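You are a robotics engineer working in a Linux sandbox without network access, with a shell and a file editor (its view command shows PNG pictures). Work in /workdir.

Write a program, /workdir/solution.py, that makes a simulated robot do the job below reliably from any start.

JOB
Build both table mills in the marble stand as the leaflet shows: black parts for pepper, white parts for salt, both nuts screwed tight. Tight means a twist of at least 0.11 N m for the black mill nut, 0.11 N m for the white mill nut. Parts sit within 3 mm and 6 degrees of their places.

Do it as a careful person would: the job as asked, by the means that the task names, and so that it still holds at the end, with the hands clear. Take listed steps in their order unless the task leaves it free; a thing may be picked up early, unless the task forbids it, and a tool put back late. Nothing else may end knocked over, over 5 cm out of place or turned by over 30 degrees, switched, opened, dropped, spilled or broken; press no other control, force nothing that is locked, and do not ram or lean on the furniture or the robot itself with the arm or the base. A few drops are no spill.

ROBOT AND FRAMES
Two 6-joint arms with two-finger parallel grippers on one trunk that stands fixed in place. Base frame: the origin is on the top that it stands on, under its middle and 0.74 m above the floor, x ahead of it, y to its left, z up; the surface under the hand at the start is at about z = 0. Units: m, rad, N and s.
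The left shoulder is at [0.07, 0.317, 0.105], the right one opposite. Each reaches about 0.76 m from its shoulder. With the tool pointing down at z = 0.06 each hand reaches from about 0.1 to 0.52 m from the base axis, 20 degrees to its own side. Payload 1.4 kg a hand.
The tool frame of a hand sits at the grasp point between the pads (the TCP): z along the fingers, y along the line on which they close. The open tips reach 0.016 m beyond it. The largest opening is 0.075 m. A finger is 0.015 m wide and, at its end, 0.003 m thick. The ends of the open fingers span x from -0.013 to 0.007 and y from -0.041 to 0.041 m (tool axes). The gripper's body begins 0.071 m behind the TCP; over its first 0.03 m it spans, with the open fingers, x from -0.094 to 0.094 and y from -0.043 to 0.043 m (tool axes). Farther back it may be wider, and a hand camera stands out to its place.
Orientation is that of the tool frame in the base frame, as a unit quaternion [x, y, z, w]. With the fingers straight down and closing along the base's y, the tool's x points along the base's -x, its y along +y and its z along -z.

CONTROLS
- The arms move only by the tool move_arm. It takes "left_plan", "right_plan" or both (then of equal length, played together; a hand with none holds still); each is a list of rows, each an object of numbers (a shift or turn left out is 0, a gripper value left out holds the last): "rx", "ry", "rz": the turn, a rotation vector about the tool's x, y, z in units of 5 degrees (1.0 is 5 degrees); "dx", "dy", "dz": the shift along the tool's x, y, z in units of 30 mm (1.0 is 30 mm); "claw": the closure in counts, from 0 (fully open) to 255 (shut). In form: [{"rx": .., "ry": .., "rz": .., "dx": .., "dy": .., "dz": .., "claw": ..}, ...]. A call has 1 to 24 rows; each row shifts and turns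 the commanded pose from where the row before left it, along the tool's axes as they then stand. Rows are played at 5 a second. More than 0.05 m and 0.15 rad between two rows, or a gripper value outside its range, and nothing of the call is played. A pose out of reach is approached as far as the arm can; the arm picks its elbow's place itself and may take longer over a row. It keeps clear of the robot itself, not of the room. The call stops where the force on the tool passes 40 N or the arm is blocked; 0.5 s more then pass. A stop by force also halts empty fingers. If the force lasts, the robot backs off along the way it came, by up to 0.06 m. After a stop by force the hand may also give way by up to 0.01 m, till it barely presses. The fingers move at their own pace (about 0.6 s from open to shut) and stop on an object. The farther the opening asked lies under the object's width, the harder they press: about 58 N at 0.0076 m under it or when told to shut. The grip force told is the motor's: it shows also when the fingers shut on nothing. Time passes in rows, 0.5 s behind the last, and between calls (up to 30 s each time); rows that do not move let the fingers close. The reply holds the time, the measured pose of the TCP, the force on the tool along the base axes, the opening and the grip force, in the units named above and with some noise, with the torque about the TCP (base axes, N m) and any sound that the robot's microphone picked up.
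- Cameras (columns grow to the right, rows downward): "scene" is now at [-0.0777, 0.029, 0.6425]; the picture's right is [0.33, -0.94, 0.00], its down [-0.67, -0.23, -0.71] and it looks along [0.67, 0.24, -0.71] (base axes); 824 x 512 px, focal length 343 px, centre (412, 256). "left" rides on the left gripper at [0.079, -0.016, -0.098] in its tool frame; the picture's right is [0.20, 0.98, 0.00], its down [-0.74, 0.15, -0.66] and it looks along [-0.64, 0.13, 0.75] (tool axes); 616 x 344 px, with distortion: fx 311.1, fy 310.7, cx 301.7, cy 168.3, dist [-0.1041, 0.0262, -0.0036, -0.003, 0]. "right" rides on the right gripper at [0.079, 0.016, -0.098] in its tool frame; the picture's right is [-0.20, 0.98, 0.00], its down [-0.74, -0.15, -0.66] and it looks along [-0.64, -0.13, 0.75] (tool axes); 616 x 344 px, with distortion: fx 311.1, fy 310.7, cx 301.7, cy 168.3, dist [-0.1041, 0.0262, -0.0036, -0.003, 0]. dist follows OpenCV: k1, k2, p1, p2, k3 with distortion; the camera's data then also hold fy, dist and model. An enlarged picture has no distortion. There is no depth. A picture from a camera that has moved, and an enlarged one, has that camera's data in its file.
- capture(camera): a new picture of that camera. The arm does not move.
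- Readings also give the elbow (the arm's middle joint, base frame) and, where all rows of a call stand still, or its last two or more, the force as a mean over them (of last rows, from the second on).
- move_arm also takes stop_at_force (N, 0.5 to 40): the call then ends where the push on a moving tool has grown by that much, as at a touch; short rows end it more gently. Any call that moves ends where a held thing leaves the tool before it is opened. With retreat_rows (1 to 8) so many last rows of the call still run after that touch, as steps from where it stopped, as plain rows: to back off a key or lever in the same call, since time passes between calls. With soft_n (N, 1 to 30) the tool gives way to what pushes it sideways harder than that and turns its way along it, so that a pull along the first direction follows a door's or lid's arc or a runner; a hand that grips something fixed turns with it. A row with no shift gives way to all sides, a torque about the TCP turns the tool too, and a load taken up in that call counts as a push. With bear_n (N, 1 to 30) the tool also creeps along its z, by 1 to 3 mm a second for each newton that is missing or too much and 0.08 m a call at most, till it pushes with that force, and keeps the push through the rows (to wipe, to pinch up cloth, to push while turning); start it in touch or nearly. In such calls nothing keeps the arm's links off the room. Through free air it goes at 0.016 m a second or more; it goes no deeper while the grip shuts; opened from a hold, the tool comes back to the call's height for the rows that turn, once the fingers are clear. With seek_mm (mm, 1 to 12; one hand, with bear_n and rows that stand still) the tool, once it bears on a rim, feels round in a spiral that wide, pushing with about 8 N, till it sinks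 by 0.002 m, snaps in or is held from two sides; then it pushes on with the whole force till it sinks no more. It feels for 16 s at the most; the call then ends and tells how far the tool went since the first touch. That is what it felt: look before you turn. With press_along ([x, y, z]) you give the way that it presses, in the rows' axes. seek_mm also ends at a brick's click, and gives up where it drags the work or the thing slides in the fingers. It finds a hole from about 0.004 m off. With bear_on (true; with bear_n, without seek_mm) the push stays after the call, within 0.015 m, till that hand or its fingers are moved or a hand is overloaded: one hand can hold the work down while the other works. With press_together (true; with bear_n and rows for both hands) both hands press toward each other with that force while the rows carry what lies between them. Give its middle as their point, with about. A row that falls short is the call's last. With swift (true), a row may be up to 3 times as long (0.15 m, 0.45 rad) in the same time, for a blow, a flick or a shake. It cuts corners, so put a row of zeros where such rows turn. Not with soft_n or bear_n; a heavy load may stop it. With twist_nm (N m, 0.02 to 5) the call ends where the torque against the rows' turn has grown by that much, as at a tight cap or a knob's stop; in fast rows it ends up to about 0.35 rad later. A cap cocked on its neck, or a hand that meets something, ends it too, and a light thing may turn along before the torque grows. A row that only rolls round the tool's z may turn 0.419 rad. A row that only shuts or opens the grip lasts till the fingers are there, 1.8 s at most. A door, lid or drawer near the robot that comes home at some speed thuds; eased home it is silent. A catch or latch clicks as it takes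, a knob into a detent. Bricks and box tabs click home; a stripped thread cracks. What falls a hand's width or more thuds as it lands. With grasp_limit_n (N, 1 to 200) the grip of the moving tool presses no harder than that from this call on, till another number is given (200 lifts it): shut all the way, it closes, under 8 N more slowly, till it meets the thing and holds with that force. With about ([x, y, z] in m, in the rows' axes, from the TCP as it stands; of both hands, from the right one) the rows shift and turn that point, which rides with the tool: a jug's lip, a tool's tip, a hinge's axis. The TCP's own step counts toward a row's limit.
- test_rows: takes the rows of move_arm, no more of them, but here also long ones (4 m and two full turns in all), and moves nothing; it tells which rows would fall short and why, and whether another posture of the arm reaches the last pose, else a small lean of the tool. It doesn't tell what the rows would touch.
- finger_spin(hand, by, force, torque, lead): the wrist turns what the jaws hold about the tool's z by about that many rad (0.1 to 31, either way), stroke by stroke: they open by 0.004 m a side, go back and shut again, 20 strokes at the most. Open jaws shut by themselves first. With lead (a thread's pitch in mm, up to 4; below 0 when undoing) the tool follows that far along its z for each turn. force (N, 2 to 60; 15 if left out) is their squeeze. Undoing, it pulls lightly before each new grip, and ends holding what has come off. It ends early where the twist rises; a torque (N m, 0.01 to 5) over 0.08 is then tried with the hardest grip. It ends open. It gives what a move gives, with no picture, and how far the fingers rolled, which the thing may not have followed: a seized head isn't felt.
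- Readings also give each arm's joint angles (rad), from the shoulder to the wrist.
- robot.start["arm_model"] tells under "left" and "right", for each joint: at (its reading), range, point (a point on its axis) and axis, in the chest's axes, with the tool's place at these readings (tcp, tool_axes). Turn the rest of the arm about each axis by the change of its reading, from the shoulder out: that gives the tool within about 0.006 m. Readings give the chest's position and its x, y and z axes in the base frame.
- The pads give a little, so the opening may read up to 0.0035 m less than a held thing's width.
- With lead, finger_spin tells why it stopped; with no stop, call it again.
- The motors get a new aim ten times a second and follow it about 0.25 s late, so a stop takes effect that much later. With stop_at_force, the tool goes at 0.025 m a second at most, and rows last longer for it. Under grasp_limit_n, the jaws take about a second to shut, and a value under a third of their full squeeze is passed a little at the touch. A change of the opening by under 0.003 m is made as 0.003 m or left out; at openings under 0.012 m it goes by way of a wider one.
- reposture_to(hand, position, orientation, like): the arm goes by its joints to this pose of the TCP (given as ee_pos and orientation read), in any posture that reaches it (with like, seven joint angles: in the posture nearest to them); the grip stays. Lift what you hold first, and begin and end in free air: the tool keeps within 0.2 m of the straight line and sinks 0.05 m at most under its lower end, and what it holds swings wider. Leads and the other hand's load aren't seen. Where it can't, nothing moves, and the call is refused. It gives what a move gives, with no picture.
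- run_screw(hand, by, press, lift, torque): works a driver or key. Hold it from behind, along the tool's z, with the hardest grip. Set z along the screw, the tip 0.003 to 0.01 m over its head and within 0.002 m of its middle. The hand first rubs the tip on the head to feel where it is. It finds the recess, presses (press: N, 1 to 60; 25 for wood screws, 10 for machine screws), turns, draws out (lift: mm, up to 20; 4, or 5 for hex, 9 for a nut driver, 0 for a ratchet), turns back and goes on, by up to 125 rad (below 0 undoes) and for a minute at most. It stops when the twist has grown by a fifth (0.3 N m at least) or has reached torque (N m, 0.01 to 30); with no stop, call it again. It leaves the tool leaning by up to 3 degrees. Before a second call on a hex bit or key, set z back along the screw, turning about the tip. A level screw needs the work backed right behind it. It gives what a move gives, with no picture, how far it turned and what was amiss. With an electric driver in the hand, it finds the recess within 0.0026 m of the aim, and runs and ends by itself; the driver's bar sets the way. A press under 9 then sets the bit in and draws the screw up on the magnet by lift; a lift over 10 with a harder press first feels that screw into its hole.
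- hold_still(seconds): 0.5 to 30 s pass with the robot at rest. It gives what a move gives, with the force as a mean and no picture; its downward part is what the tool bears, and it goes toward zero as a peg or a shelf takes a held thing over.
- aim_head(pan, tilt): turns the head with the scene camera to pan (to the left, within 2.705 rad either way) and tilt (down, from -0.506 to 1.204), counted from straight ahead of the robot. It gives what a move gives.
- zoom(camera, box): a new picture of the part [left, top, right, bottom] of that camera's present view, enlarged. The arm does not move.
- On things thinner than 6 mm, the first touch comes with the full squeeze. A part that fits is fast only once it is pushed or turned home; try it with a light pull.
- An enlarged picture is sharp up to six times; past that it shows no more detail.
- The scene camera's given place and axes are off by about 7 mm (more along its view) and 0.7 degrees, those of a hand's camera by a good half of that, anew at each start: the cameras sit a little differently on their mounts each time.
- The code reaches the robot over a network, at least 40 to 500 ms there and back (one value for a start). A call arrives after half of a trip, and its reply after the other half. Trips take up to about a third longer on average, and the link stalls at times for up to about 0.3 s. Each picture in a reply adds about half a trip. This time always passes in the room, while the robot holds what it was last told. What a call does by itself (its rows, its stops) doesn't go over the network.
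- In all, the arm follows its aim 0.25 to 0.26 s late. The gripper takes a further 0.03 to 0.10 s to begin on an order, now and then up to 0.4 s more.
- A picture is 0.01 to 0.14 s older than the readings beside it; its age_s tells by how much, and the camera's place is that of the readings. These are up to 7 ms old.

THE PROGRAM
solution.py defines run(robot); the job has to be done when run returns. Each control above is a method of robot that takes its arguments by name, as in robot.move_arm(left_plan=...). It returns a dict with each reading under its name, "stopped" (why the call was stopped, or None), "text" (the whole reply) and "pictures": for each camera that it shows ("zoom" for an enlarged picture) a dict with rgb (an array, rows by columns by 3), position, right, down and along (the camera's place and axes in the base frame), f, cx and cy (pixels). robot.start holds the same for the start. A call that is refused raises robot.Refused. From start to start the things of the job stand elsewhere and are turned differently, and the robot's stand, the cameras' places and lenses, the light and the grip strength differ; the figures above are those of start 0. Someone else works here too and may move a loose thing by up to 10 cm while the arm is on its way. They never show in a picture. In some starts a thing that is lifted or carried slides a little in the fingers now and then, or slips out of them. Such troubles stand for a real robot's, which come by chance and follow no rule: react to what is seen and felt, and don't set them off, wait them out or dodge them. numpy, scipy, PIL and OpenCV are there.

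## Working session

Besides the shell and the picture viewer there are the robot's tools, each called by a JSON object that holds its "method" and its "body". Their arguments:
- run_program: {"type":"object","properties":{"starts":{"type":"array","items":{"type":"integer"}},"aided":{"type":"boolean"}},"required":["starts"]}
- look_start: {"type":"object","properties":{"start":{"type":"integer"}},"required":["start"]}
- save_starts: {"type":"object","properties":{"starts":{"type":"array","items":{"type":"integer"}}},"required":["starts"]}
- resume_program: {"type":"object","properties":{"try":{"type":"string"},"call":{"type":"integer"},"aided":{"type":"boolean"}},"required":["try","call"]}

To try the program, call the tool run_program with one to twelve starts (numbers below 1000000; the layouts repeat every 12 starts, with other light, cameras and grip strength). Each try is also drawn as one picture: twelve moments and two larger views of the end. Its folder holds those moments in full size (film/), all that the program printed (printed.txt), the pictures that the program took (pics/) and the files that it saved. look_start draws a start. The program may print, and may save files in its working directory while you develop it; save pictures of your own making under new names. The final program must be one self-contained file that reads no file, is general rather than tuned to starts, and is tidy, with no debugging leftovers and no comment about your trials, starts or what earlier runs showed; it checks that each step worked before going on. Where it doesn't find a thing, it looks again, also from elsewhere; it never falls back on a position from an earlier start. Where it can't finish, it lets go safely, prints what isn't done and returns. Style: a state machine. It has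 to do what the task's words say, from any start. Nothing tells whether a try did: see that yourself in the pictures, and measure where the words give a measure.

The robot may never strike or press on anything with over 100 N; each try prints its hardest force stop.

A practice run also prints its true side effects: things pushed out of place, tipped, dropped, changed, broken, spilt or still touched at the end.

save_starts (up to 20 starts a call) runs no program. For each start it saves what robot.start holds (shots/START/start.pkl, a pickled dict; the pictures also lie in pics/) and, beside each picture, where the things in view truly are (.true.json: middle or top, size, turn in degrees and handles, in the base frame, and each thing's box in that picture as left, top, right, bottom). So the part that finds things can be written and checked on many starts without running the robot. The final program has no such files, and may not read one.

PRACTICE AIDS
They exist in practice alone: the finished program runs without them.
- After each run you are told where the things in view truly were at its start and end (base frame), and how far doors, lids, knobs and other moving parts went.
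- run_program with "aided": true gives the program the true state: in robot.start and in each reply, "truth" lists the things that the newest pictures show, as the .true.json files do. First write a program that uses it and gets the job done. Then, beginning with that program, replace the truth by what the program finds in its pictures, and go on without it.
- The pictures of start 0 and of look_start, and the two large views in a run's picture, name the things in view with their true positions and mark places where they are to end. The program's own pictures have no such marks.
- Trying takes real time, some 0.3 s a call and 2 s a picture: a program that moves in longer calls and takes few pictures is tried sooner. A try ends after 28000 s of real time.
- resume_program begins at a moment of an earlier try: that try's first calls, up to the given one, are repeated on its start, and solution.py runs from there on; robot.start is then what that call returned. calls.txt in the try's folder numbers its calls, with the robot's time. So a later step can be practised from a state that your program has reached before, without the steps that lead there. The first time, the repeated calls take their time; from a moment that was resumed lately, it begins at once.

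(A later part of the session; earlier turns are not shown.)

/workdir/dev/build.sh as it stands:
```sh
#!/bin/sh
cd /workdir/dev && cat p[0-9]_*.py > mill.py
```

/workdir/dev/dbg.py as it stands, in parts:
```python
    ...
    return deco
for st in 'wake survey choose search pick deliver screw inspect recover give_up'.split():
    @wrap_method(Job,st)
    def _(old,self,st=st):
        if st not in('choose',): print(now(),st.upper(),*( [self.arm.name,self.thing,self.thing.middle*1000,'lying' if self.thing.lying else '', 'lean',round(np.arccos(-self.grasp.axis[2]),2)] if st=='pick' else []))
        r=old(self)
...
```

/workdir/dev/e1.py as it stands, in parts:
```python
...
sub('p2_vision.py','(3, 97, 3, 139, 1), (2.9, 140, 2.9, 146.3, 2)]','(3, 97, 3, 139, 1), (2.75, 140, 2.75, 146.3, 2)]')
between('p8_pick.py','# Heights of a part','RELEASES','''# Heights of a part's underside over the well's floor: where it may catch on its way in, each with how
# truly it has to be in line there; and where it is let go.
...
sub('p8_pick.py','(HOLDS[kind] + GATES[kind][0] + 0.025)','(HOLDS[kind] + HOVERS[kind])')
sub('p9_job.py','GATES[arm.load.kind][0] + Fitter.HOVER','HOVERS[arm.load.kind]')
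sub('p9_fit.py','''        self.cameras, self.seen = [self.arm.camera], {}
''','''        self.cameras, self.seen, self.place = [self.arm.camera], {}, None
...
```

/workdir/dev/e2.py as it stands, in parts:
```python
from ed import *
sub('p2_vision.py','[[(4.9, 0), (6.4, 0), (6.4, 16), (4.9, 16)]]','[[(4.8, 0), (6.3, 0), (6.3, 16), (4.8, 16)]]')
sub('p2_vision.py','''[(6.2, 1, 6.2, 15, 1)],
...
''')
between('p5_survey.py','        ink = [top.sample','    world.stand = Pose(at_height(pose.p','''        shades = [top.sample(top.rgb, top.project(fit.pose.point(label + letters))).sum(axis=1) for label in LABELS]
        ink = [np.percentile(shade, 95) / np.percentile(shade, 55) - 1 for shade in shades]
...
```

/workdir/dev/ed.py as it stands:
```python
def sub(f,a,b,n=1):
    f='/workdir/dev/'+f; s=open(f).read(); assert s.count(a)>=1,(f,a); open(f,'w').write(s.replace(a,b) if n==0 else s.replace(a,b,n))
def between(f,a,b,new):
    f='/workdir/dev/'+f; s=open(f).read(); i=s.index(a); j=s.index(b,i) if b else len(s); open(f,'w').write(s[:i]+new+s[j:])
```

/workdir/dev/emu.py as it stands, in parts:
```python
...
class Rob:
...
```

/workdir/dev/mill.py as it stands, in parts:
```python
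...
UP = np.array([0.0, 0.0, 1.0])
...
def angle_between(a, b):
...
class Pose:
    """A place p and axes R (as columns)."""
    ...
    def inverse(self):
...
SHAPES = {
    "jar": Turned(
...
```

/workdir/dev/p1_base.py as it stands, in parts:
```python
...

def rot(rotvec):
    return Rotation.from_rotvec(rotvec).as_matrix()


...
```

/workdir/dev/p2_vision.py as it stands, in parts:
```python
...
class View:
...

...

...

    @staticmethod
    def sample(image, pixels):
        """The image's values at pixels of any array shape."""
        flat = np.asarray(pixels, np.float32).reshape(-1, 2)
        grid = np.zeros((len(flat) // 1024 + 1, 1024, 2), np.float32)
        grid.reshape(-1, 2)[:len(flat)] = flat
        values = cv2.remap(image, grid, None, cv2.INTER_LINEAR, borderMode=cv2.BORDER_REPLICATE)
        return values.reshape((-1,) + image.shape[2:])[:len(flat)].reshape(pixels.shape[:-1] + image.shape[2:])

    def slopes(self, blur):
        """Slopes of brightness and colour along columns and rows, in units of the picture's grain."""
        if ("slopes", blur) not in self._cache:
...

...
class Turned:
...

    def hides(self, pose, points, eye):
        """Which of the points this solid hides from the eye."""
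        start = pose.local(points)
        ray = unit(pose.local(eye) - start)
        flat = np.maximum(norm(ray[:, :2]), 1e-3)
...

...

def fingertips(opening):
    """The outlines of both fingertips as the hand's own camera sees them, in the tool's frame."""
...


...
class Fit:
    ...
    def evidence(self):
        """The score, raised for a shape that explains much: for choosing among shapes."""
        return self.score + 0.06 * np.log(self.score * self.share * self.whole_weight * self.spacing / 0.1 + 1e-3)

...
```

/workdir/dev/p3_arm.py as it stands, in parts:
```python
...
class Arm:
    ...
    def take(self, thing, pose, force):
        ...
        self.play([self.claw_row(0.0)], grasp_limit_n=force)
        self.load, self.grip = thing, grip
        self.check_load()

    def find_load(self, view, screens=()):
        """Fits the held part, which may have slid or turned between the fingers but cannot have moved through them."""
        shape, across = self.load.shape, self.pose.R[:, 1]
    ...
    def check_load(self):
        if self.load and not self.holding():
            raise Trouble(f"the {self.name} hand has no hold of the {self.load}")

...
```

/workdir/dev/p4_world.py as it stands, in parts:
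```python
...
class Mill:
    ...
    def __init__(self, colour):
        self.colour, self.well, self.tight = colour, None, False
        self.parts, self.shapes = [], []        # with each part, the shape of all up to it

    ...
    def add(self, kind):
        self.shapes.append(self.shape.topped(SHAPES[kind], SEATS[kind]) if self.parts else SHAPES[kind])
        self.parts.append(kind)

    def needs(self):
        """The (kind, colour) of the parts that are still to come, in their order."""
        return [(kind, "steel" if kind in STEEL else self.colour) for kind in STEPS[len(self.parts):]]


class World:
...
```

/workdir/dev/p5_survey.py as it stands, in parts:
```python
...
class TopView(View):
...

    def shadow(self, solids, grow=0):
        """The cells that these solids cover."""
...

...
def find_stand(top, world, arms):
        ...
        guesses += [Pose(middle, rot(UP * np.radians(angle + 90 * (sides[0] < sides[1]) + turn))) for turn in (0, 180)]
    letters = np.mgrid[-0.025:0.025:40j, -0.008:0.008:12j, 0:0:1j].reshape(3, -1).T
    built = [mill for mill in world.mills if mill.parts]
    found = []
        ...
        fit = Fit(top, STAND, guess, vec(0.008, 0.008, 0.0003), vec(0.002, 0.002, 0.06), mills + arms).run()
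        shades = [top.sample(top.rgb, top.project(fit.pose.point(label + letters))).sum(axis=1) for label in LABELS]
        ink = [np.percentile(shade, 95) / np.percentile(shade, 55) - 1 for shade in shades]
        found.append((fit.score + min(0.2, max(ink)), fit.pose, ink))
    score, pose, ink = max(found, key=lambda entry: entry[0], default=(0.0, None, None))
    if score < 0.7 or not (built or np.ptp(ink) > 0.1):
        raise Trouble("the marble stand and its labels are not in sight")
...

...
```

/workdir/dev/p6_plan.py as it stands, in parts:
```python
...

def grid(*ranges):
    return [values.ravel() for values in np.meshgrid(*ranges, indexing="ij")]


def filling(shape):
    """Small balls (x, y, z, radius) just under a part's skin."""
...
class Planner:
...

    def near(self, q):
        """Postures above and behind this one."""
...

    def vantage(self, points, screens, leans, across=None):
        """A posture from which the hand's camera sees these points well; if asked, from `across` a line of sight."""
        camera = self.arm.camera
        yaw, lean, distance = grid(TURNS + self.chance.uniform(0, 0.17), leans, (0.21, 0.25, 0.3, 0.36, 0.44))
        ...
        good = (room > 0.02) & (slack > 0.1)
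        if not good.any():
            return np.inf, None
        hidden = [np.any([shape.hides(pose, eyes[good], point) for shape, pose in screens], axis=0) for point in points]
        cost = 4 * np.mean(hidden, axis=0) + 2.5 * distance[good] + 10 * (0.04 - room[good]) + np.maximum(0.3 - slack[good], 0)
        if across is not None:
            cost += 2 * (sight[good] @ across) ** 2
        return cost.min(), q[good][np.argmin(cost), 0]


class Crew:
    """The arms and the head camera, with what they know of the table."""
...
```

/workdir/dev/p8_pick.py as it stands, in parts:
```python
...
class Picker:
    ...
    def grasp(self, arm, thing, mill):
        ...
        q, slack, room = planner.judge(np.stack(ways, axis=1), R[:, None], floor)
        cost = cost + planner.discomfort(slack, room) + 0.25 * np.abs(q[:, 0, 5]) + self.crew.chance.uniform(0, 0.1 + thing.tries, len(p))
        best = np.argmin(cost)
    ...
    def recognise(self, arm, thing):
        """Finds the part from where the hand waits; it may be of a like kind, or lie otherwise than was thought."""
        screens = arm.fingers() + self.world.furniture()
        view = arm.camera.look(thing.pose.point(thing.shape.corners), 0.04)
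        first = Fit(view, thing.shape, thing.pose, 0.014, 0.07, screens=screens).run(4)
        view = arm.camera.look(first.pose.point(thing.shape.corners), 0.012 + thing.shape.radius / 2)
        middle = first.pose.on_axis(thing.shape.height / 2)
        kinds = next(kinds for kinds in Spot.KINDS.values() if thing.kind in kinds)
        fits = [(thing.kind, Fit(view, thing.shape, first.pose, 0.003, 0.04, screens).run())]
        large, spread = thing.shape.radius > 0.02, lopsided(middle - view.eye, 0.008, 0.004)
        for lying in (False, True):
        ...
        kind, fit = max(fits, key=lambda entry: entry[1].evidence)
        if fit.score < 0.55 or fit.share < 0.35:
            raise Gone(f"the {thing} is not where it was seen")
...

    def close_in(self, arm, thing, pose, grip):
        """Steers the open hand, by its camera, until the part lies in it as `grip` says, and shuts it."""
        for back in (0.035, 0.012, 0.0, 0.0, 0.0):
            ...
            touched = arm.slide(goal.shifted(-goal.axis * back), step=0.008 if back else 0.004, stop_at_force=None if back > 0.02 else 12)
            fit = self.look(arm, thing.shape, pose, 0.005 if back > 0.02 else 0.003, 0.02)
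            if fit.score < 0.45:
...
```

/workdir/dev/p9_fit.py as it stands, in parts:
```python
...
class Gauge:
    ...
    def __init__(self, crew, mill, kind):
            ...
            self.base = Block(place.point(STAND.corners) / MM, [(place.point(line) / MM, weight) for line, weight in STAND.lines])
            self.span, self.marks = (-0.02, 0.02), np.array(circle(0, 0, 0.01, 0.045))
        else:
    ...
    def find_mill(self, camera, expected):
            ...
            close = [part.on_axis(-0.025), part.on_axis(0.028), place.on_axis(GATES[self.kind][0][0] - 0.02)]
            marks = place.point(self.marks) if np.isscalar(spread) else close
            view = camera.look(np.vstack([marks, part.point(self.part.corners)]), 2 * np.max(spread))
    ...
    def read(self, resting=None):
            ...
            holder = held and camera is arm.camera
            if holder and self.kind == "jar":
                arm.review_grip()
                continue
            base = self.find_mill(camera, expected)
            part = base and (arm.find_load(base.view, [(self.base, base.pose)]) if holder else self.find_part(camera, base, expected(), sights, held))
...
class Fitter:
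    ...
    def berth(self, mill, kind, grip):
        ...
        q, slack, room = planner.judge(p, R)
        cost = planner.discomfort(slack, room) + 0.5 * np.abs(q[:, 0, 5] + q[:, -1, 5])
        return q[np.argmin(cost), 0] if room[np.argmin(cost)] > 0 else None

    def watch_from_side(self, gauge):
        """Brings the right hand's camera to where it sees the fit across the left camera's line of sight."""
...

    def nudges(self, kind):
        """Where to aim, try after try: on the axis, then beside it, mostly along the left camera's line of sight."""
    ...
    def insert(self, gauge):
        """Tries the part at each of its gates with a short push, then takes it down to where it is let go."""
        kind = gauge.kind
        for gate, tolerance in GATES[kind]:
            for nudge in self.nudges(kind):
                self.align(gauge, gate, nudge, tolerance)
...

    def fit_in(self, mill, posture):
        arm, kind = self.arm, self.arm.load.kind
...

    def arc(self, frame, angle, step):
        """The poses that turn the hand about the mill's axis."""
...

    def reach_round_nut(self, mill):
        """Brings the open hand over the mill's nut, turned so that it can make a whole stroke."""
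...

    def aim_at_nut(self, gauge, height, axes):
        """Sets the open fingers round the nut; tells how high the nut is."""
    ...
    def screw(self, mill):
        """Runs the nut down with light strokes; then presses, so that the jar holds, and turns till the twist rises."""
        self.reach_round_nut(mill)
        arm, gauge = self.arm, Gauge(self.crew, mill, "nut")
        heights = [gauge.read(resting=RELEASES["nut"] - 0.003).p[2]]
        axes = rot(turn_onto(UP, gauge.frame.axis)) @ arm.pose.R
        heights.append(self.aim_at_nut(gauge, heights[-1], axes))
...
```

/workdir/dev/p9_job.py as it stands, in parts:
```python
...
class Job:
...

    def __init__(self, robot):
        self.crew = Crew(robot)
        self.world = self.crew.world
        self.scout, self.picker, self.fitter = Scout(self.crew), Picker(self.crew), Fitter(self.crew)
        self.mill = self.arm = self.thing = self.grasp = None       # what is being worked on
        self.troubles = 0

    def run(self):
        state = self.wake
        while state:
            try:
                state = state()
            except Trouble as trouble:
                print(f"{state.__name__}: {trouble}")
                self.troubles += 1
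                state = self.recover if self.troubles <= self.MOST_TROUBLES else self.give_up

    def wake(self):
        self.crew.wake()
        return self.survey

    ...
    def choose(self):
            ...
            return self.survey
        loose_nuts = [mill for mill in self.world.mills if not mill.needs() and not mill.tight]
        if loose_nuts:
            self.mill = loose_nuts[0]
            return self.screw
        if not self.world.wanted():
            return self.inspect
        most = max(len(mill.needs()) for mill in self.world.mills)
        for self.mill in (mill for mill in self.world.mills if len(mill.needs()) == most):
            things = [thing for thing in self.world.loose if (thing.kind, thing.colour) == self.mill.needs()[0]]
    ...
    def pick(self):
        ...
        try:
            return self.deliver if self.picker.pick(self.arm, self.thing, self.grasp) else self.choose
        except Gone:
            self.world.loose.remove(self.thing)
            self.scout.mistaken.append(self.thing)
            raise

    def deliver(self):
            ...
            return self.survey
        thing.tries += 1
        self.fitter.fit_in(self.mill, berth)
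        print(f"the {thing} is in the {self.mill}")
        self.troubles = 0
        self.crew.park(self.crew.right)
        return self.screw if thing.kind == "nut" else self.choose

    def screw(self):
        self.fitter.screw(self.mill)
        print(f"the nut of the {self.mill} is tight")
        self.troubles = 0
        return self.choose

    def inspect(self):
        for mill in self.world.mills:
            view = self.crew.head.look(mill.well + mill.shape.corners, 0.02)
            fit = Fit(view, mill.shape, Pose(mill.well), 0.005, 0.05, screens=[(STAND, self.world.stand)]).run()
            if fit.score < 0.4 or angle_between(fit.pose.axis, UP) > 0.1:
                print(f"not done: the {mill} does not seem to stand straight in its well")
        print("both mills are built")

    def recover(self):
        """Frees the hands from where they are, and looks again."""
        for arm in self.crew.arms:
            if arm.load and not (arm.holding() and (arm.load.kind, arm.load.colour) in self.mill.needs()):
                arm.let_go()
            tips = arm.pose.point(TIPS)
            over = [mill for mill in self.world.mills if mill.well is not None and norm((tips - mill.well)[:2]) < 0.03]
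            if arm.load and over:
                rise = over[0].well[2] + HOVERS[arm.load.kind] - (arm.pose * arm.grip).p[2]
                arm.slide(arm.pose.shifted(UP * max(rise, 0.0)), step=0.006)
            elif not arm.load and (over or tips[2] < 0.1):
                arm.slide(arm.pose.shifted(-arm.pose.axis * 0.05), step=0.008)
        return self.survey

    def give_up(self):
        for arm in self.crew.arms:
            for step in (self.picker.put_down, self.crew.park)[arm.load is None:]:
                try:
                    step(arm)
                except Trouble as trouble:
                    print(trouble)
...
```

View /tmp/a.png

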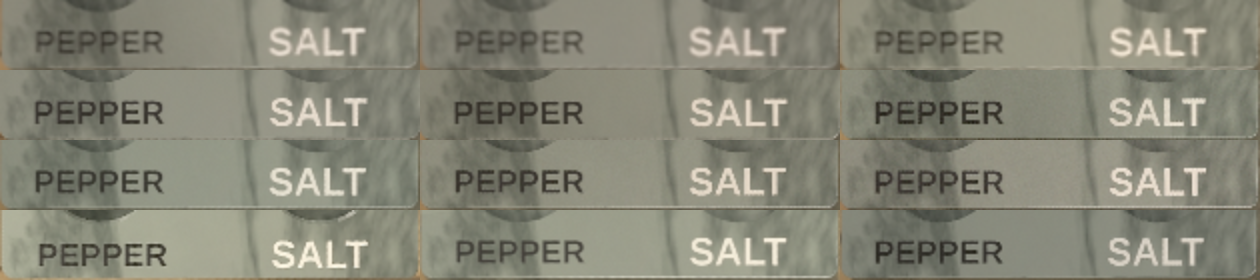

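```bash
cd /workdir/dev; cat > /tmp/e.py <<'E'
import sys; sys.path.insert(0,'/workdir/dev')
from ed import *
# labels
sub('p5_survey.py','''    letters = np.mgrid[-0.025:0.025:40j, -0.008:0.008:12j, 0:0:1j].reshape(3, -1).T
''','''    letters, bare = (np.stack(grid(np.linspace(-0.024, 0.024, 48), ys, [0.0]), axis=1)
                     for ys in (np.linspace(-0.005, 0.005, 10), np.linspace(0.010, 0.013, 3)))
''')
sub('p5_survey.py','''        shades = [top.sample(top.rgb, top.project(fit.pose.point(label + letters))).sum(axis=1) for label in LABELS]
        ink = [np.percentile(shade, 95) / np.percentile(shade, 55) - 1 for shade in shades]
        found.append((fit.score + min(0.2, max(ink)), fit.pose, ink))
''','''        ink = [np.log(top.shade(fit.pose.point(label + letters)) / top.shade(fit.pose.point(label + bare))) for label in LABELS]
        found.append((fit.score + min(0.2, 0.5 * np.ptp(ink)), fit.pose, ink))
''')
sub('p5_survey.py','np.ptp(ink) > 0.1)','np.ptp(ink) > 0.15)')
sub('p5_survey.py','''    def shadow(self, solids''','''    def shade(self, points):
        return self.sample(self.rgb, self.project(points)).mean() + 1.0

    def shadow(self, solids''')
sub('p6_plan.py','''def grid(*ranges):
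    return [values.ravel() for values in np.meshgrid(*ranges, indexing="ij")]


''','')
sub('p1_base.py','''def rot(rotvec):''','''def grid(*ranges):
    return [values.ravel() for values in np.meshgrid(*ranges, indexing="ij")]


def rot(rotvec):''')
# mill bookkeeping
sub('p4_world.py','''        self.colour, self.well, self.tight = colour, None, False
''','''        self.colour, self.well = colour, None
        self.checked, self.tight = True, False  # whether its last part was seen to sit right; whether its nut is tight
''')
sub('p4_world.py','''        self.parts.append(kind)
''','''        self.parts.append(kind)
        self.checked = False

    def remove(self):
        del self.parts[-1], self.shapes[-1]
        self.checked = True
''')
# take
sub('p3_arm.py','''        self.load, self.grip = thing, grip
        self.check_load()
''','''        self.load, self.grip = thing, grip
        if not self.holding():
            self.let_go()
            raise Trouble(f"the {self.name} hand got no hold of the {thing}")
''')
sub('p3_arm.py','has no hold of the {self.load}','has lost its hold of the {self.load}')
# planner
sub('p6_plan.py','''    def near(self, q):''','''    def hiding(self, postures, points, eye):
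        """For each posture, the share of these points that the arm hides from the eye."""
        centres, radii = self.chain.balls(postures, self.carried)
        return np.array([Balls.cover(row, radii, points, eye).mean() for row in centres])

    def near(self, q):''')
between('p2_vision.py','''    def hides(self, pose, points, eye):
        start = pose.local(points)
        ray = pose.local(eye) - start
        toward''','def fingertips','''    @staticmethod
    def cover(centres, radii, points, eye):
        ray, toward = eye - points, centres - points[:, None]
        share = np.clip(np.sum(toward * ray[:, None], axis=-1) / np.sum(ray * ray, axis=-1)[:, None], 0, 1)
        return (norm(toward - share[..., None] * ray[:, None]) < radii).any(axis=1)

    def hides(self, pose, points, eye):
        return self.cover(self.centres, self.radii, pose.local(points), pose.local(eye))


''')
between('p6_plan.py','    def vantage(','        camera = self.arm.camera','''    def vantage(self, points, screens, leans, partner):
        """A posture from which the hand's camera sees these points well, across and clear of the sight of an eye at `partner`."""
''')
between('p6_plan.py','''        if not good.any():
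            return np.inf, None''','class Crew','''        if not good.any():
            return None
        q, across = q[good, 0], unit((points.mean(axis=0) - partner) * vec(1, 1, 0))
        hidden = [np.any([shape.hides(pose, eyes[good], point) for shape, pose in screens], axis=0) for point in points]
        cost = 4 * np.mean(hidden, axis=0) + 3 * self.hiding(q, points, partner) + 2 * (sight[good] @ across) ** 2
        cost += 2.5 * distance[good] + 10 * (0.04 - room[good]) + np.maximum(0.3 - slack[good], 0)
        return q[np.argmin(cost)]


''')
# picker
between('p8_pick.py','''        screens = arm.fingers() + self.world.furniture()
        view = arm.camera.look(thing.pose''','        kinds = next(','''        view = arm.camera.look(thing.pose.point(thing.shape.corners), 0.04)
        first = Fit(view, thing.shape, thing.pose, lopsided(thing.middle - view.eye, 0.006, 0.013), 0.07, arm.fingers()).run(4)
        view = arm.camera.look(first.pose.point(thing.shape.corners), 0.012 + thing.shape.radius / 2)
        middle = first.pose.on_axis(thing.shape.height / 2)
        screens = arm.fingers() + [(shape, pose.shifted(middle - thing.middle)) for shape, pose in self.world.furniture()]
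''')
sub('p8_pick.py','lopsided(middle - view.eye, 0.008, 0.004)','lopsided(middle - view.eye, 0.005, 0.004)')
sub('p8_pick.py','fit.share < 0.35','fit.share < 0.45')
sub('p2_vision.py','''        return self.score + 0.06 * np.log(''','''        return self.score * min(1.0, 0.4 + self.share) + 0.06 * np.log(''')
sub('p8_pick.py','''        cost = cost + planner.discomfort(slack, room) + 0.25''','''        eyes = ways[4] + R @ arm.camera.place
        hidden = [np.any([shape.hides(pose, eyes, point) for shape, pose in planner.solids], axis=0)
                  for point in thing.middle + circle(0, 0, 0.003, shape.radius + 0.005)[:40:10]]
        cost = cost + 2 * np.mean(hidden, axis=0) + planner.discomfort(slack, room) + 0.25''')
sub('p8_pick.py','''    def close_in(self, arm, thing, pose, grip):
        """Steers the open hand, by its camera, until the part lies in it as `grip` says, and shuts it."""''','''    def close_in(self, arm, thing, pose, grip, screens=()):
        """Steers the open hand, by its camera, until the part lies in it as `grip` says, and shuts it."""''')
sub('p8_pick.py','0.005 if back > 0.02 else 0.003, 0.02)','0.005 if back > 0.02 else 0.003, 0.02, screens)')
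E
python /tmp/e.py; cat >> t15.py <<'E'
E
cat > t15.py <<'E'
from rep import *
import emu, mill
old=np.ptp
for s in ['017_start1','017_start3','016_start0']+list(range(12,24)):
    h=HeadCamera(Link(Replay(s) if isinstance(s,str) else emu.Rob(s))); w=World(); top=TopView(h,3)
    w.room=find_room(top); L=[]
    np.ptp=lambda a,**k:(L.append(np.round(a,2)) if np.shape(a)==(2,) else 0,old(a,**k))[1]
    find_stand(top,w,[]); np.ptp=old
    print(s,L,w.stand.local(w.mills[0].well)[0].round(3))
E
sh build.sh; python t15.py
```

```text
017_start1 [array([-0.1, -0.2], dtype=float32), array([-0.27,  0.37], dtype=float32), array([-0.06,  0.08], dtype=float32), array([ 0.16, -0.07], dtype=float32), array([-0.27,  0.37], dtype=float32)] -0.055
017_start3 [array([0.57, 0.44], dtype=float32), array([-0.24,  0.39], dtype=float32), array([-0.02, -0.1 ], dtype=float32), array([-0.01, -0.1 ], dtype=float32), array([-0.24,  0.39], dtype=float32)] -0.055
016_start0 [array([0.58, 0.45], dtype=float32), array([-0.27,  0.37], dtype=float32), array([-0.03, -0.1 ], dtype=float32), array([ 0.02, -0.09], dtype=float32), array([-0.27,  0.37], dtype=float32)] -0.055
12 [array([0.58, 0.45], dtype=float32), array([-0.3 ,  0.37], dtype=float32), array([ 0.  , -0.12], dtype=float32), array([-0.03, -0.09], dtype=float32), array([-0.3 ,  0.37], dtype=float32)] -0.055
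13 [array([ 0.  , -0.15], dtype=float32), array([-0.01, -0.17], dtype=float32), array([-0.07, -0.16], dtype=float32), array([-0.3 ,  0.38], dtype=float32), array([-0.  , -0.18], dtype=float32), array([-0.07, -0.11], dtype=float32), array([-0.3 ,  0.38], dtype=float32)] -0.055
14 [array([-0.11, -0.13], dtype=float32), array([-0.32,  0.36], dtype=float32), array([0.02, 0.26], dtype=float32), array([ 0.04, -0.12], dtype=float32), array([-0.32,  0.36], dtype=float32)] -0.055
15 [array([0.55, 0.44], dtype=float32), array([-0.26,  0.38], dtype=float32), array([-0.09,  0.07], dtype=float32), array([ 0.18, -0.06], dtype=float32), array([-0.26,  0.38], dtype=float32)] -0.055
16 [array([-0.04, -0.19], dtype=float32), array([-0.28,  0.4 ], dtype=float32), array([-0.28,  0.4 ], dtype=float32)] -0.055
17 [array([-0.02, -0.17], dtype=float32), array([-0.31,  0.37], dtype=float32), array([-0.07,  0.22], dtype=float32), array([-0.03, -0.31], dtype=float32), array([-0.31,  0.37], dtype=float32)] -0.055
18 [array([-0.28,  0.36], dtype=float32), array([-0.54, -0.49], dtype=float32), array([-0.28,  0.36], dtype=float32)] -0.055
19 [array([-0.09, -0.2 ], dtype=float32), array([-0.23,  0.37], dtype=float32), array([-0.23,  0.37], dtype=float32)] -0.055
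20 [array([-0.08, -0.18], dtype=float32), array([-0.31,  0.37], dtype=float32), array([-0.31,  0.37], dtype=float32)] -0.055
21 [array([-0.07, -0.11], dtype=float32), array([-0.28,  0.37], dtype=float32), array([-0.43, -0.26], dtype=float32), array([-0.02, -0.15], dtype=float32), array([-0.28,  0.37], dtype=float32)] -0.055
22 [array([-0.12, -0.15], dtype=float32), array([-0.26,  0.38], dtype=float32), array([-0. , -0.1], dtype=float32), array([-0.09, -0.14], dtype=float32), array([-0.26,  0.38], dtype=float32)] -0.055
23 [array([-0.08, -0.18], dtype=float32), array([-0.27,  0.38], dtype=float32), array([-0.07,  0.08], dtype=float32), array([ 0.18, -0.07], dtype=float32), array([-0.27,  0.38], dtype=float32)] -0.055
```

```bash
cd /workdir/dev; cat > /tmp/e.py <<'E'
import sys; sys.path.insert(0,'/workdir/dev')
from ed import *
sub('p5_survey.py','''        found.append((fit.score + min(0.2, 0.5 * np.ptp(ink)), fit.pose, ink))
    score, pose, ink = max(found, key=lambda entry: entry[0], default=(0.0, None, None))
    if score < 0.7 or not (built or np.ptp(ink) > 0.15):
''','''        if guess.R[:, 0] @ world.stand.R[:, 0] > 0 if built else min(ink) < -0.05 and max(ink) > 0.1:
            found.append((fit.score, fit.pose, ink))
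    score, pose, ink = max(found, key=lambda entry: entry[0], default=(0.0, None, None))
    if score < 0.5:
''')
sub('p9_fit.py','''            self.span, self.marks = (-0.02, 0.02), np.array(circle(0, 0, 0.01, 0.045))''','''            self.span, self.marks = (-0.02, 0.02), np.array(circle(0, 0, 0.01, 0.05))''')
sub('p9_fit.py','marks = place.point(self.marks) if np.isscalar(spread) else close','marks = place.point(self.marks) if np.isscalar(spread) or self.kind == "jar" else close')
sub('p9_fit.py','''        cost = planner.discomfort(slack, room) + 0.5 * np.abs(q[:, 0, 5] + q[:, -1, 5])
''','''        cost = planner.discomfort(slack, room) + 0.5 * np.abs(q[:, 0, 5] + q[:, -1, 5])
        if kind == "jar":
            cost += 1.5 * planner.hiding(q[:, 1], mill.well + circle(0, 0, 0.014, 0.04)[::4], self.crew.head.whole.eye)
''')
between('p9_fit.py','    def watch_from_side(','    def nudges','''    def approach(self, mill, kind, posture):
        """Brings the left hand over a mill, and the right hand's camera to where it sees the mill from the side."""
        crew, jar = self.crew, kind == "jar"
        crew.travel(self.arm, posture)
        gauge = Gauge(crew, mill, kind)
        heights = (0.1, 0.125, 0.148, 0.155 + SHAPES[kind].height / 2)
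        points = mill.well + (circle(0, 0, 0.014, 0.03)[:40:5] if jar else [(0.02 * (-1) ** i, 0, z) for i, z in enumerate(heights)])
        screens = self.world.solids(without=(mill, STAND)) + [self.arm.body(0.5)]
        screens += [(drum(18, 160), Pose(other.well)) for other in self.world.mills if other.parts and other is not mill]
        partner = crew.head.whole.eye if jar else self.arm.pose.point(self.arm.camera.place)
        posture = crew.planner(crew.right, WIDEST).vantage(points, screens, (0.25, 0.4, 0.55) if jar else (0.6, 0.75, 0.9), partner)
        if posture is not None:
            crew.right.open(WIDEST)
            crew.travel(crew.right, posture)
            gauge.cameras.append(crew.right.camera)
        if posture is None or jar:
            gauge.cameras.append(crew.head)
        return gauge

    def hover(self, mill, kind, height):
        """Opens the left hand; gives a posture over the mill from which it could grip this part at this height of it."""
        self.arm.open(2 * SHAPES[kind].radius + 0.02)
        for lean in (0.35, 0.45, 0.55, 0.65)[kind == "jar":]:
            posture = self.berth(mill, kind, tips_at(UP * height, pointing(0.0, lean)).inverse())
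            if posture is not None:
                return posture
        raise Trouble(f"the left hand cannot get at the {kind} of the {mill}")

''')
sub('p9_fit.py','''        kind = gauge.kind
        for gate, tolerance in GATES[kind]:
''','''        kind, height = gauge.kind, gauge.read().p[2]
        for gate, tolerance in ((gate, tolerance) for gate, tolerance in GATES[kind] if gate < height + 0.003):
''')
between('p9_fit.py','    def fit_in(','    def arc(','''    def fit_in(self, gauge):
        arm, kind = self.arm, gauge.kind
        self.insert(gauge)
        if kind == "nut":
            self.start_thread(gauge)
        arm.let_go()
        gauge.mill.add(kind)
        if kind != "nut":
            arm.slide(arm.pose.shifted(-arm.pose.axis * 0.05), step=0.008)

    @staticmethod
    def seated(gauge):
        """Whether the part that was let go sits in its place."""
        low, high = SEATS[gauge.kind], RELEASES["nut"] if gauge.kind == "nut" else SEATS[gauge.kind]
        place = gauge.read(resting=high)
        return low - 0.004 < place.p[2] < high + 0.003 and norm(place.p[:2]) < 0.004 and angle_between(place.axis, UP) < 0.1

''')
sub('p9_fit.py','''            if holder and self.kind == "jar":
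                arm.review_grip()
                continue
''','''            if camera is arm.camera and self.kind == "jar":
                if held:
                    arm.review_grip()
                continue
''')
between('p9_fit.py','    def reach_round_nut(','    def aim_at_nut','')
sub('p9_fit.py','''        self.reach_round_nut(mill)
''','''        self.crew.travel(self.arm, self.hover(mill, "nut", self.NUT_HOLD))
''')
sub('p9_fit.py','''        arm, gauge = self.arm, Gauge(self.crew, mill, "nut")
''','''        arm, gauge = self.arm, Gauge(self.crew, mill, "nut")
        arm.open(self.NUT_OPENING)
''')
between('p9_job.py','    def __init__(self, robot)','    def wake','''    def __init__(self, robot):
        self.crew = Crew(robot)
        self.world = self.crew.world
        self.scout, self.picker, self.fitter = Scout(self.crew), Picker(self.crew), Fitter(self.crew)
        self.mill = self.arm = self.thing = self.grasp = self.gauge = None      # what is being worked on, and with what
        self.troubles = 0

    def run(self):
        state = self.wake
        while state and self.troubles <= self.MOST_TROUBLES:
            try:
                state = state()
            except Trouble as trouble:
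                print(f"{state.__name__}: {trouble}")
                self.troubles += 1
                state = self.recover
        if state:
            self.give_up()

''')
sub('p9_job.py','''        loose_nuts = [mill for mill in self.world.mills if not mill.needs() and not mill.tight]
        if loose_nuts:
            self.mill = loose_nuts[0]
            return self.screw
''','''        mills = sorted(self.world.mills, key=lambda mill: -mill.well[1])
        for self.mill in mills:
            if not self.mill.checked:
                return self.check
            if not self.mill.needs() and not self.mill.tight:
                return self.screw
''')
sub('p9_job.py','''        most = max(len(mill.needs()) for mill in self.world.mills)
        for self.mill in (mill for mill in self.world.mills if len(mill.needs()) == most):''','''        most = max(len(mill.needs()) for mill in mills)
        for self.mill in (mill for mill in mills if len(mill.needs()) == most):''')
sub('p9_job.py','''            return self.deliver if self.picker.pick(self.arm, self.thing, self.grasp) else self.choose
        except Gone:
            self.world.loose.remove(self.thing)
            self.scout.mistaken.append(self.thing)
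            raise
''','''            if self.picker.pick(self.arm, self.thing, self.grasp):
                return self.deliver
        except Gone:
            self.world.loose.remove(self.thing)
            self.scout.mistaken.append(self.thing)
            raise
        self.troubles += 1
        return self.choose
''')
between('p9_job.py','''        thing.tries += 1
        self.fitter.fit_in''','    def screw(self)','''        thing.tries += 1
        self.gauge = self.fitter.approach(self.mill, thing.kind, berth)
        return self.fit_in

    def fit_in(self):
        self.fitter.fit_in(self.gauge)
        return self.check

    def check(self):
        """Looks whether the part that went into the mill last sits right."""
        mill, kind = self.mill, self.mill.parts[-1]
        self.gauge = self.gauge or self.fitter.approach(mill, kind, self.fitter.hover(mill, kind, HOLDS[kind]))
        try:
            if not self.fitter.seated(self.gauge):
                return self.regrip
        except Gone:
            mill.remove()
            raise
        print(f"the {kind} of the {mill} is in place")
        mill.checked, self.gauge, self.troubles = True, None, 0
        self.crew.park(self.crew.right)
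        return self.screw if kind == "nut" else self.choose

    def regrip(self):
        """Takes hold of a part that sits wrongly on its mill, to fit it in again."""
        gauge, self.arm = self.gauge, self.crew.left
        print(f"the {gauge.kind} of the {self.mill} does not sit right")
        self.troubles += 2
        self.thing = Thing(gauge.kind, self.mill.colour, gauge.frame * gauge.place)
        pose = self.thing.pose
        grip = tips_at(pose.on_axis(HOLDS[gauge.kind]), self.arm.pose.R).inverse() * pose
        self.picker.close_in(self.arm, self.thing, pose, grip, [(gauge.base, gauge.frame)])
        self.mill.remove()
        self.fitter.back_off(gauge)
        return self.fit_in

''')
between('p9_job.py','    def recover(','    def give_up','''    def free_hand(self, arm):
        """Draws a hand out of where it was working; a part that it lost over a mill may have fallen into place."""
        tips = arm.pose.point(TIPS)
        over = next((mill for mill in self.world.mills if mill.well is not None and norm((tips - mill.well)[:2]) < 0.03), None)
        if arm.load and not (arm.holding() and (arm.load.kind, arm.load.colour) in self.mill.needs()):
            if over is self.mill and (arm.load.kind, arm.load.colour) in over.needs():
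                over.add(arm.load.kind)
            arm.let_go()
        if arm.load and over:
            rise = over.well[2] + HOVERS[arm.load.kind] - (arm.pose * arm.grip).p[2]
            arm.slide(arm.pose.shifted(UP * max(rise, 0.0)), step=0.006)
        elif not arm.load and (over or tips[2] < 0.1):
            arm.slide(arm.pose.shifted(-arm.pose.axis * 0.05), step=0.008)

    def recover(self):
        self.gauge = None
        for arm in self.crew.arms:
            self.free_hand(arm)
        return self.survey

''')
sub('p9_job.py','''            for step in (self.picker.put_down, self.crew.park)[arm.load is None:]:
                try:
                    step(arm)
''','''            for step in (self.free_hand, self.picker.put_down, self.crew.park):
                try:
                    if arm.load or step != self.picker.put_down:
                        step(arm)
''')
sub('dbg.py',"pick deliver screw","pick deliver fit_in check regrip screw")
sub('dbg.py',"if st not in('choose',)","if st not in('choose','fit_in','check')")
E
python /tmp/e.py; sh build.sh; python -c "import dbg"; python t15.py | cut -c1-12,100- | head -4; cat ../solution.py
```

```text
017_start1 [
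017_start3 [
016_start0 [
12 [] -0.055
import sys; sys.path.insert(0,'/workdir/dev')
import mill, dbg
dbg.OPT.update(pkl=True,snap=True,cap=1150)
def run(robot):
    try: mill.run(robot)
    finally: print(dbg.now(),'END')
```

```bash
cd /workdir; cat > solution.py <<'E'
import sys; sys.path.insert(0,'/workdir/dev')
import mill, dbg
dbg.OPT.update(pkl=True,snap=True,cap=1700)
def run(robot):
    try: mill.run(robot)
    except RuntimeError as e: print(repr(e))
    finally: print(dbg.now(),'END')
E
df -h /workdir | tail -1; du -sh runs
```

```text
/dev/vda        252G  6.4G   75G   8% /
5.0G	runs
```

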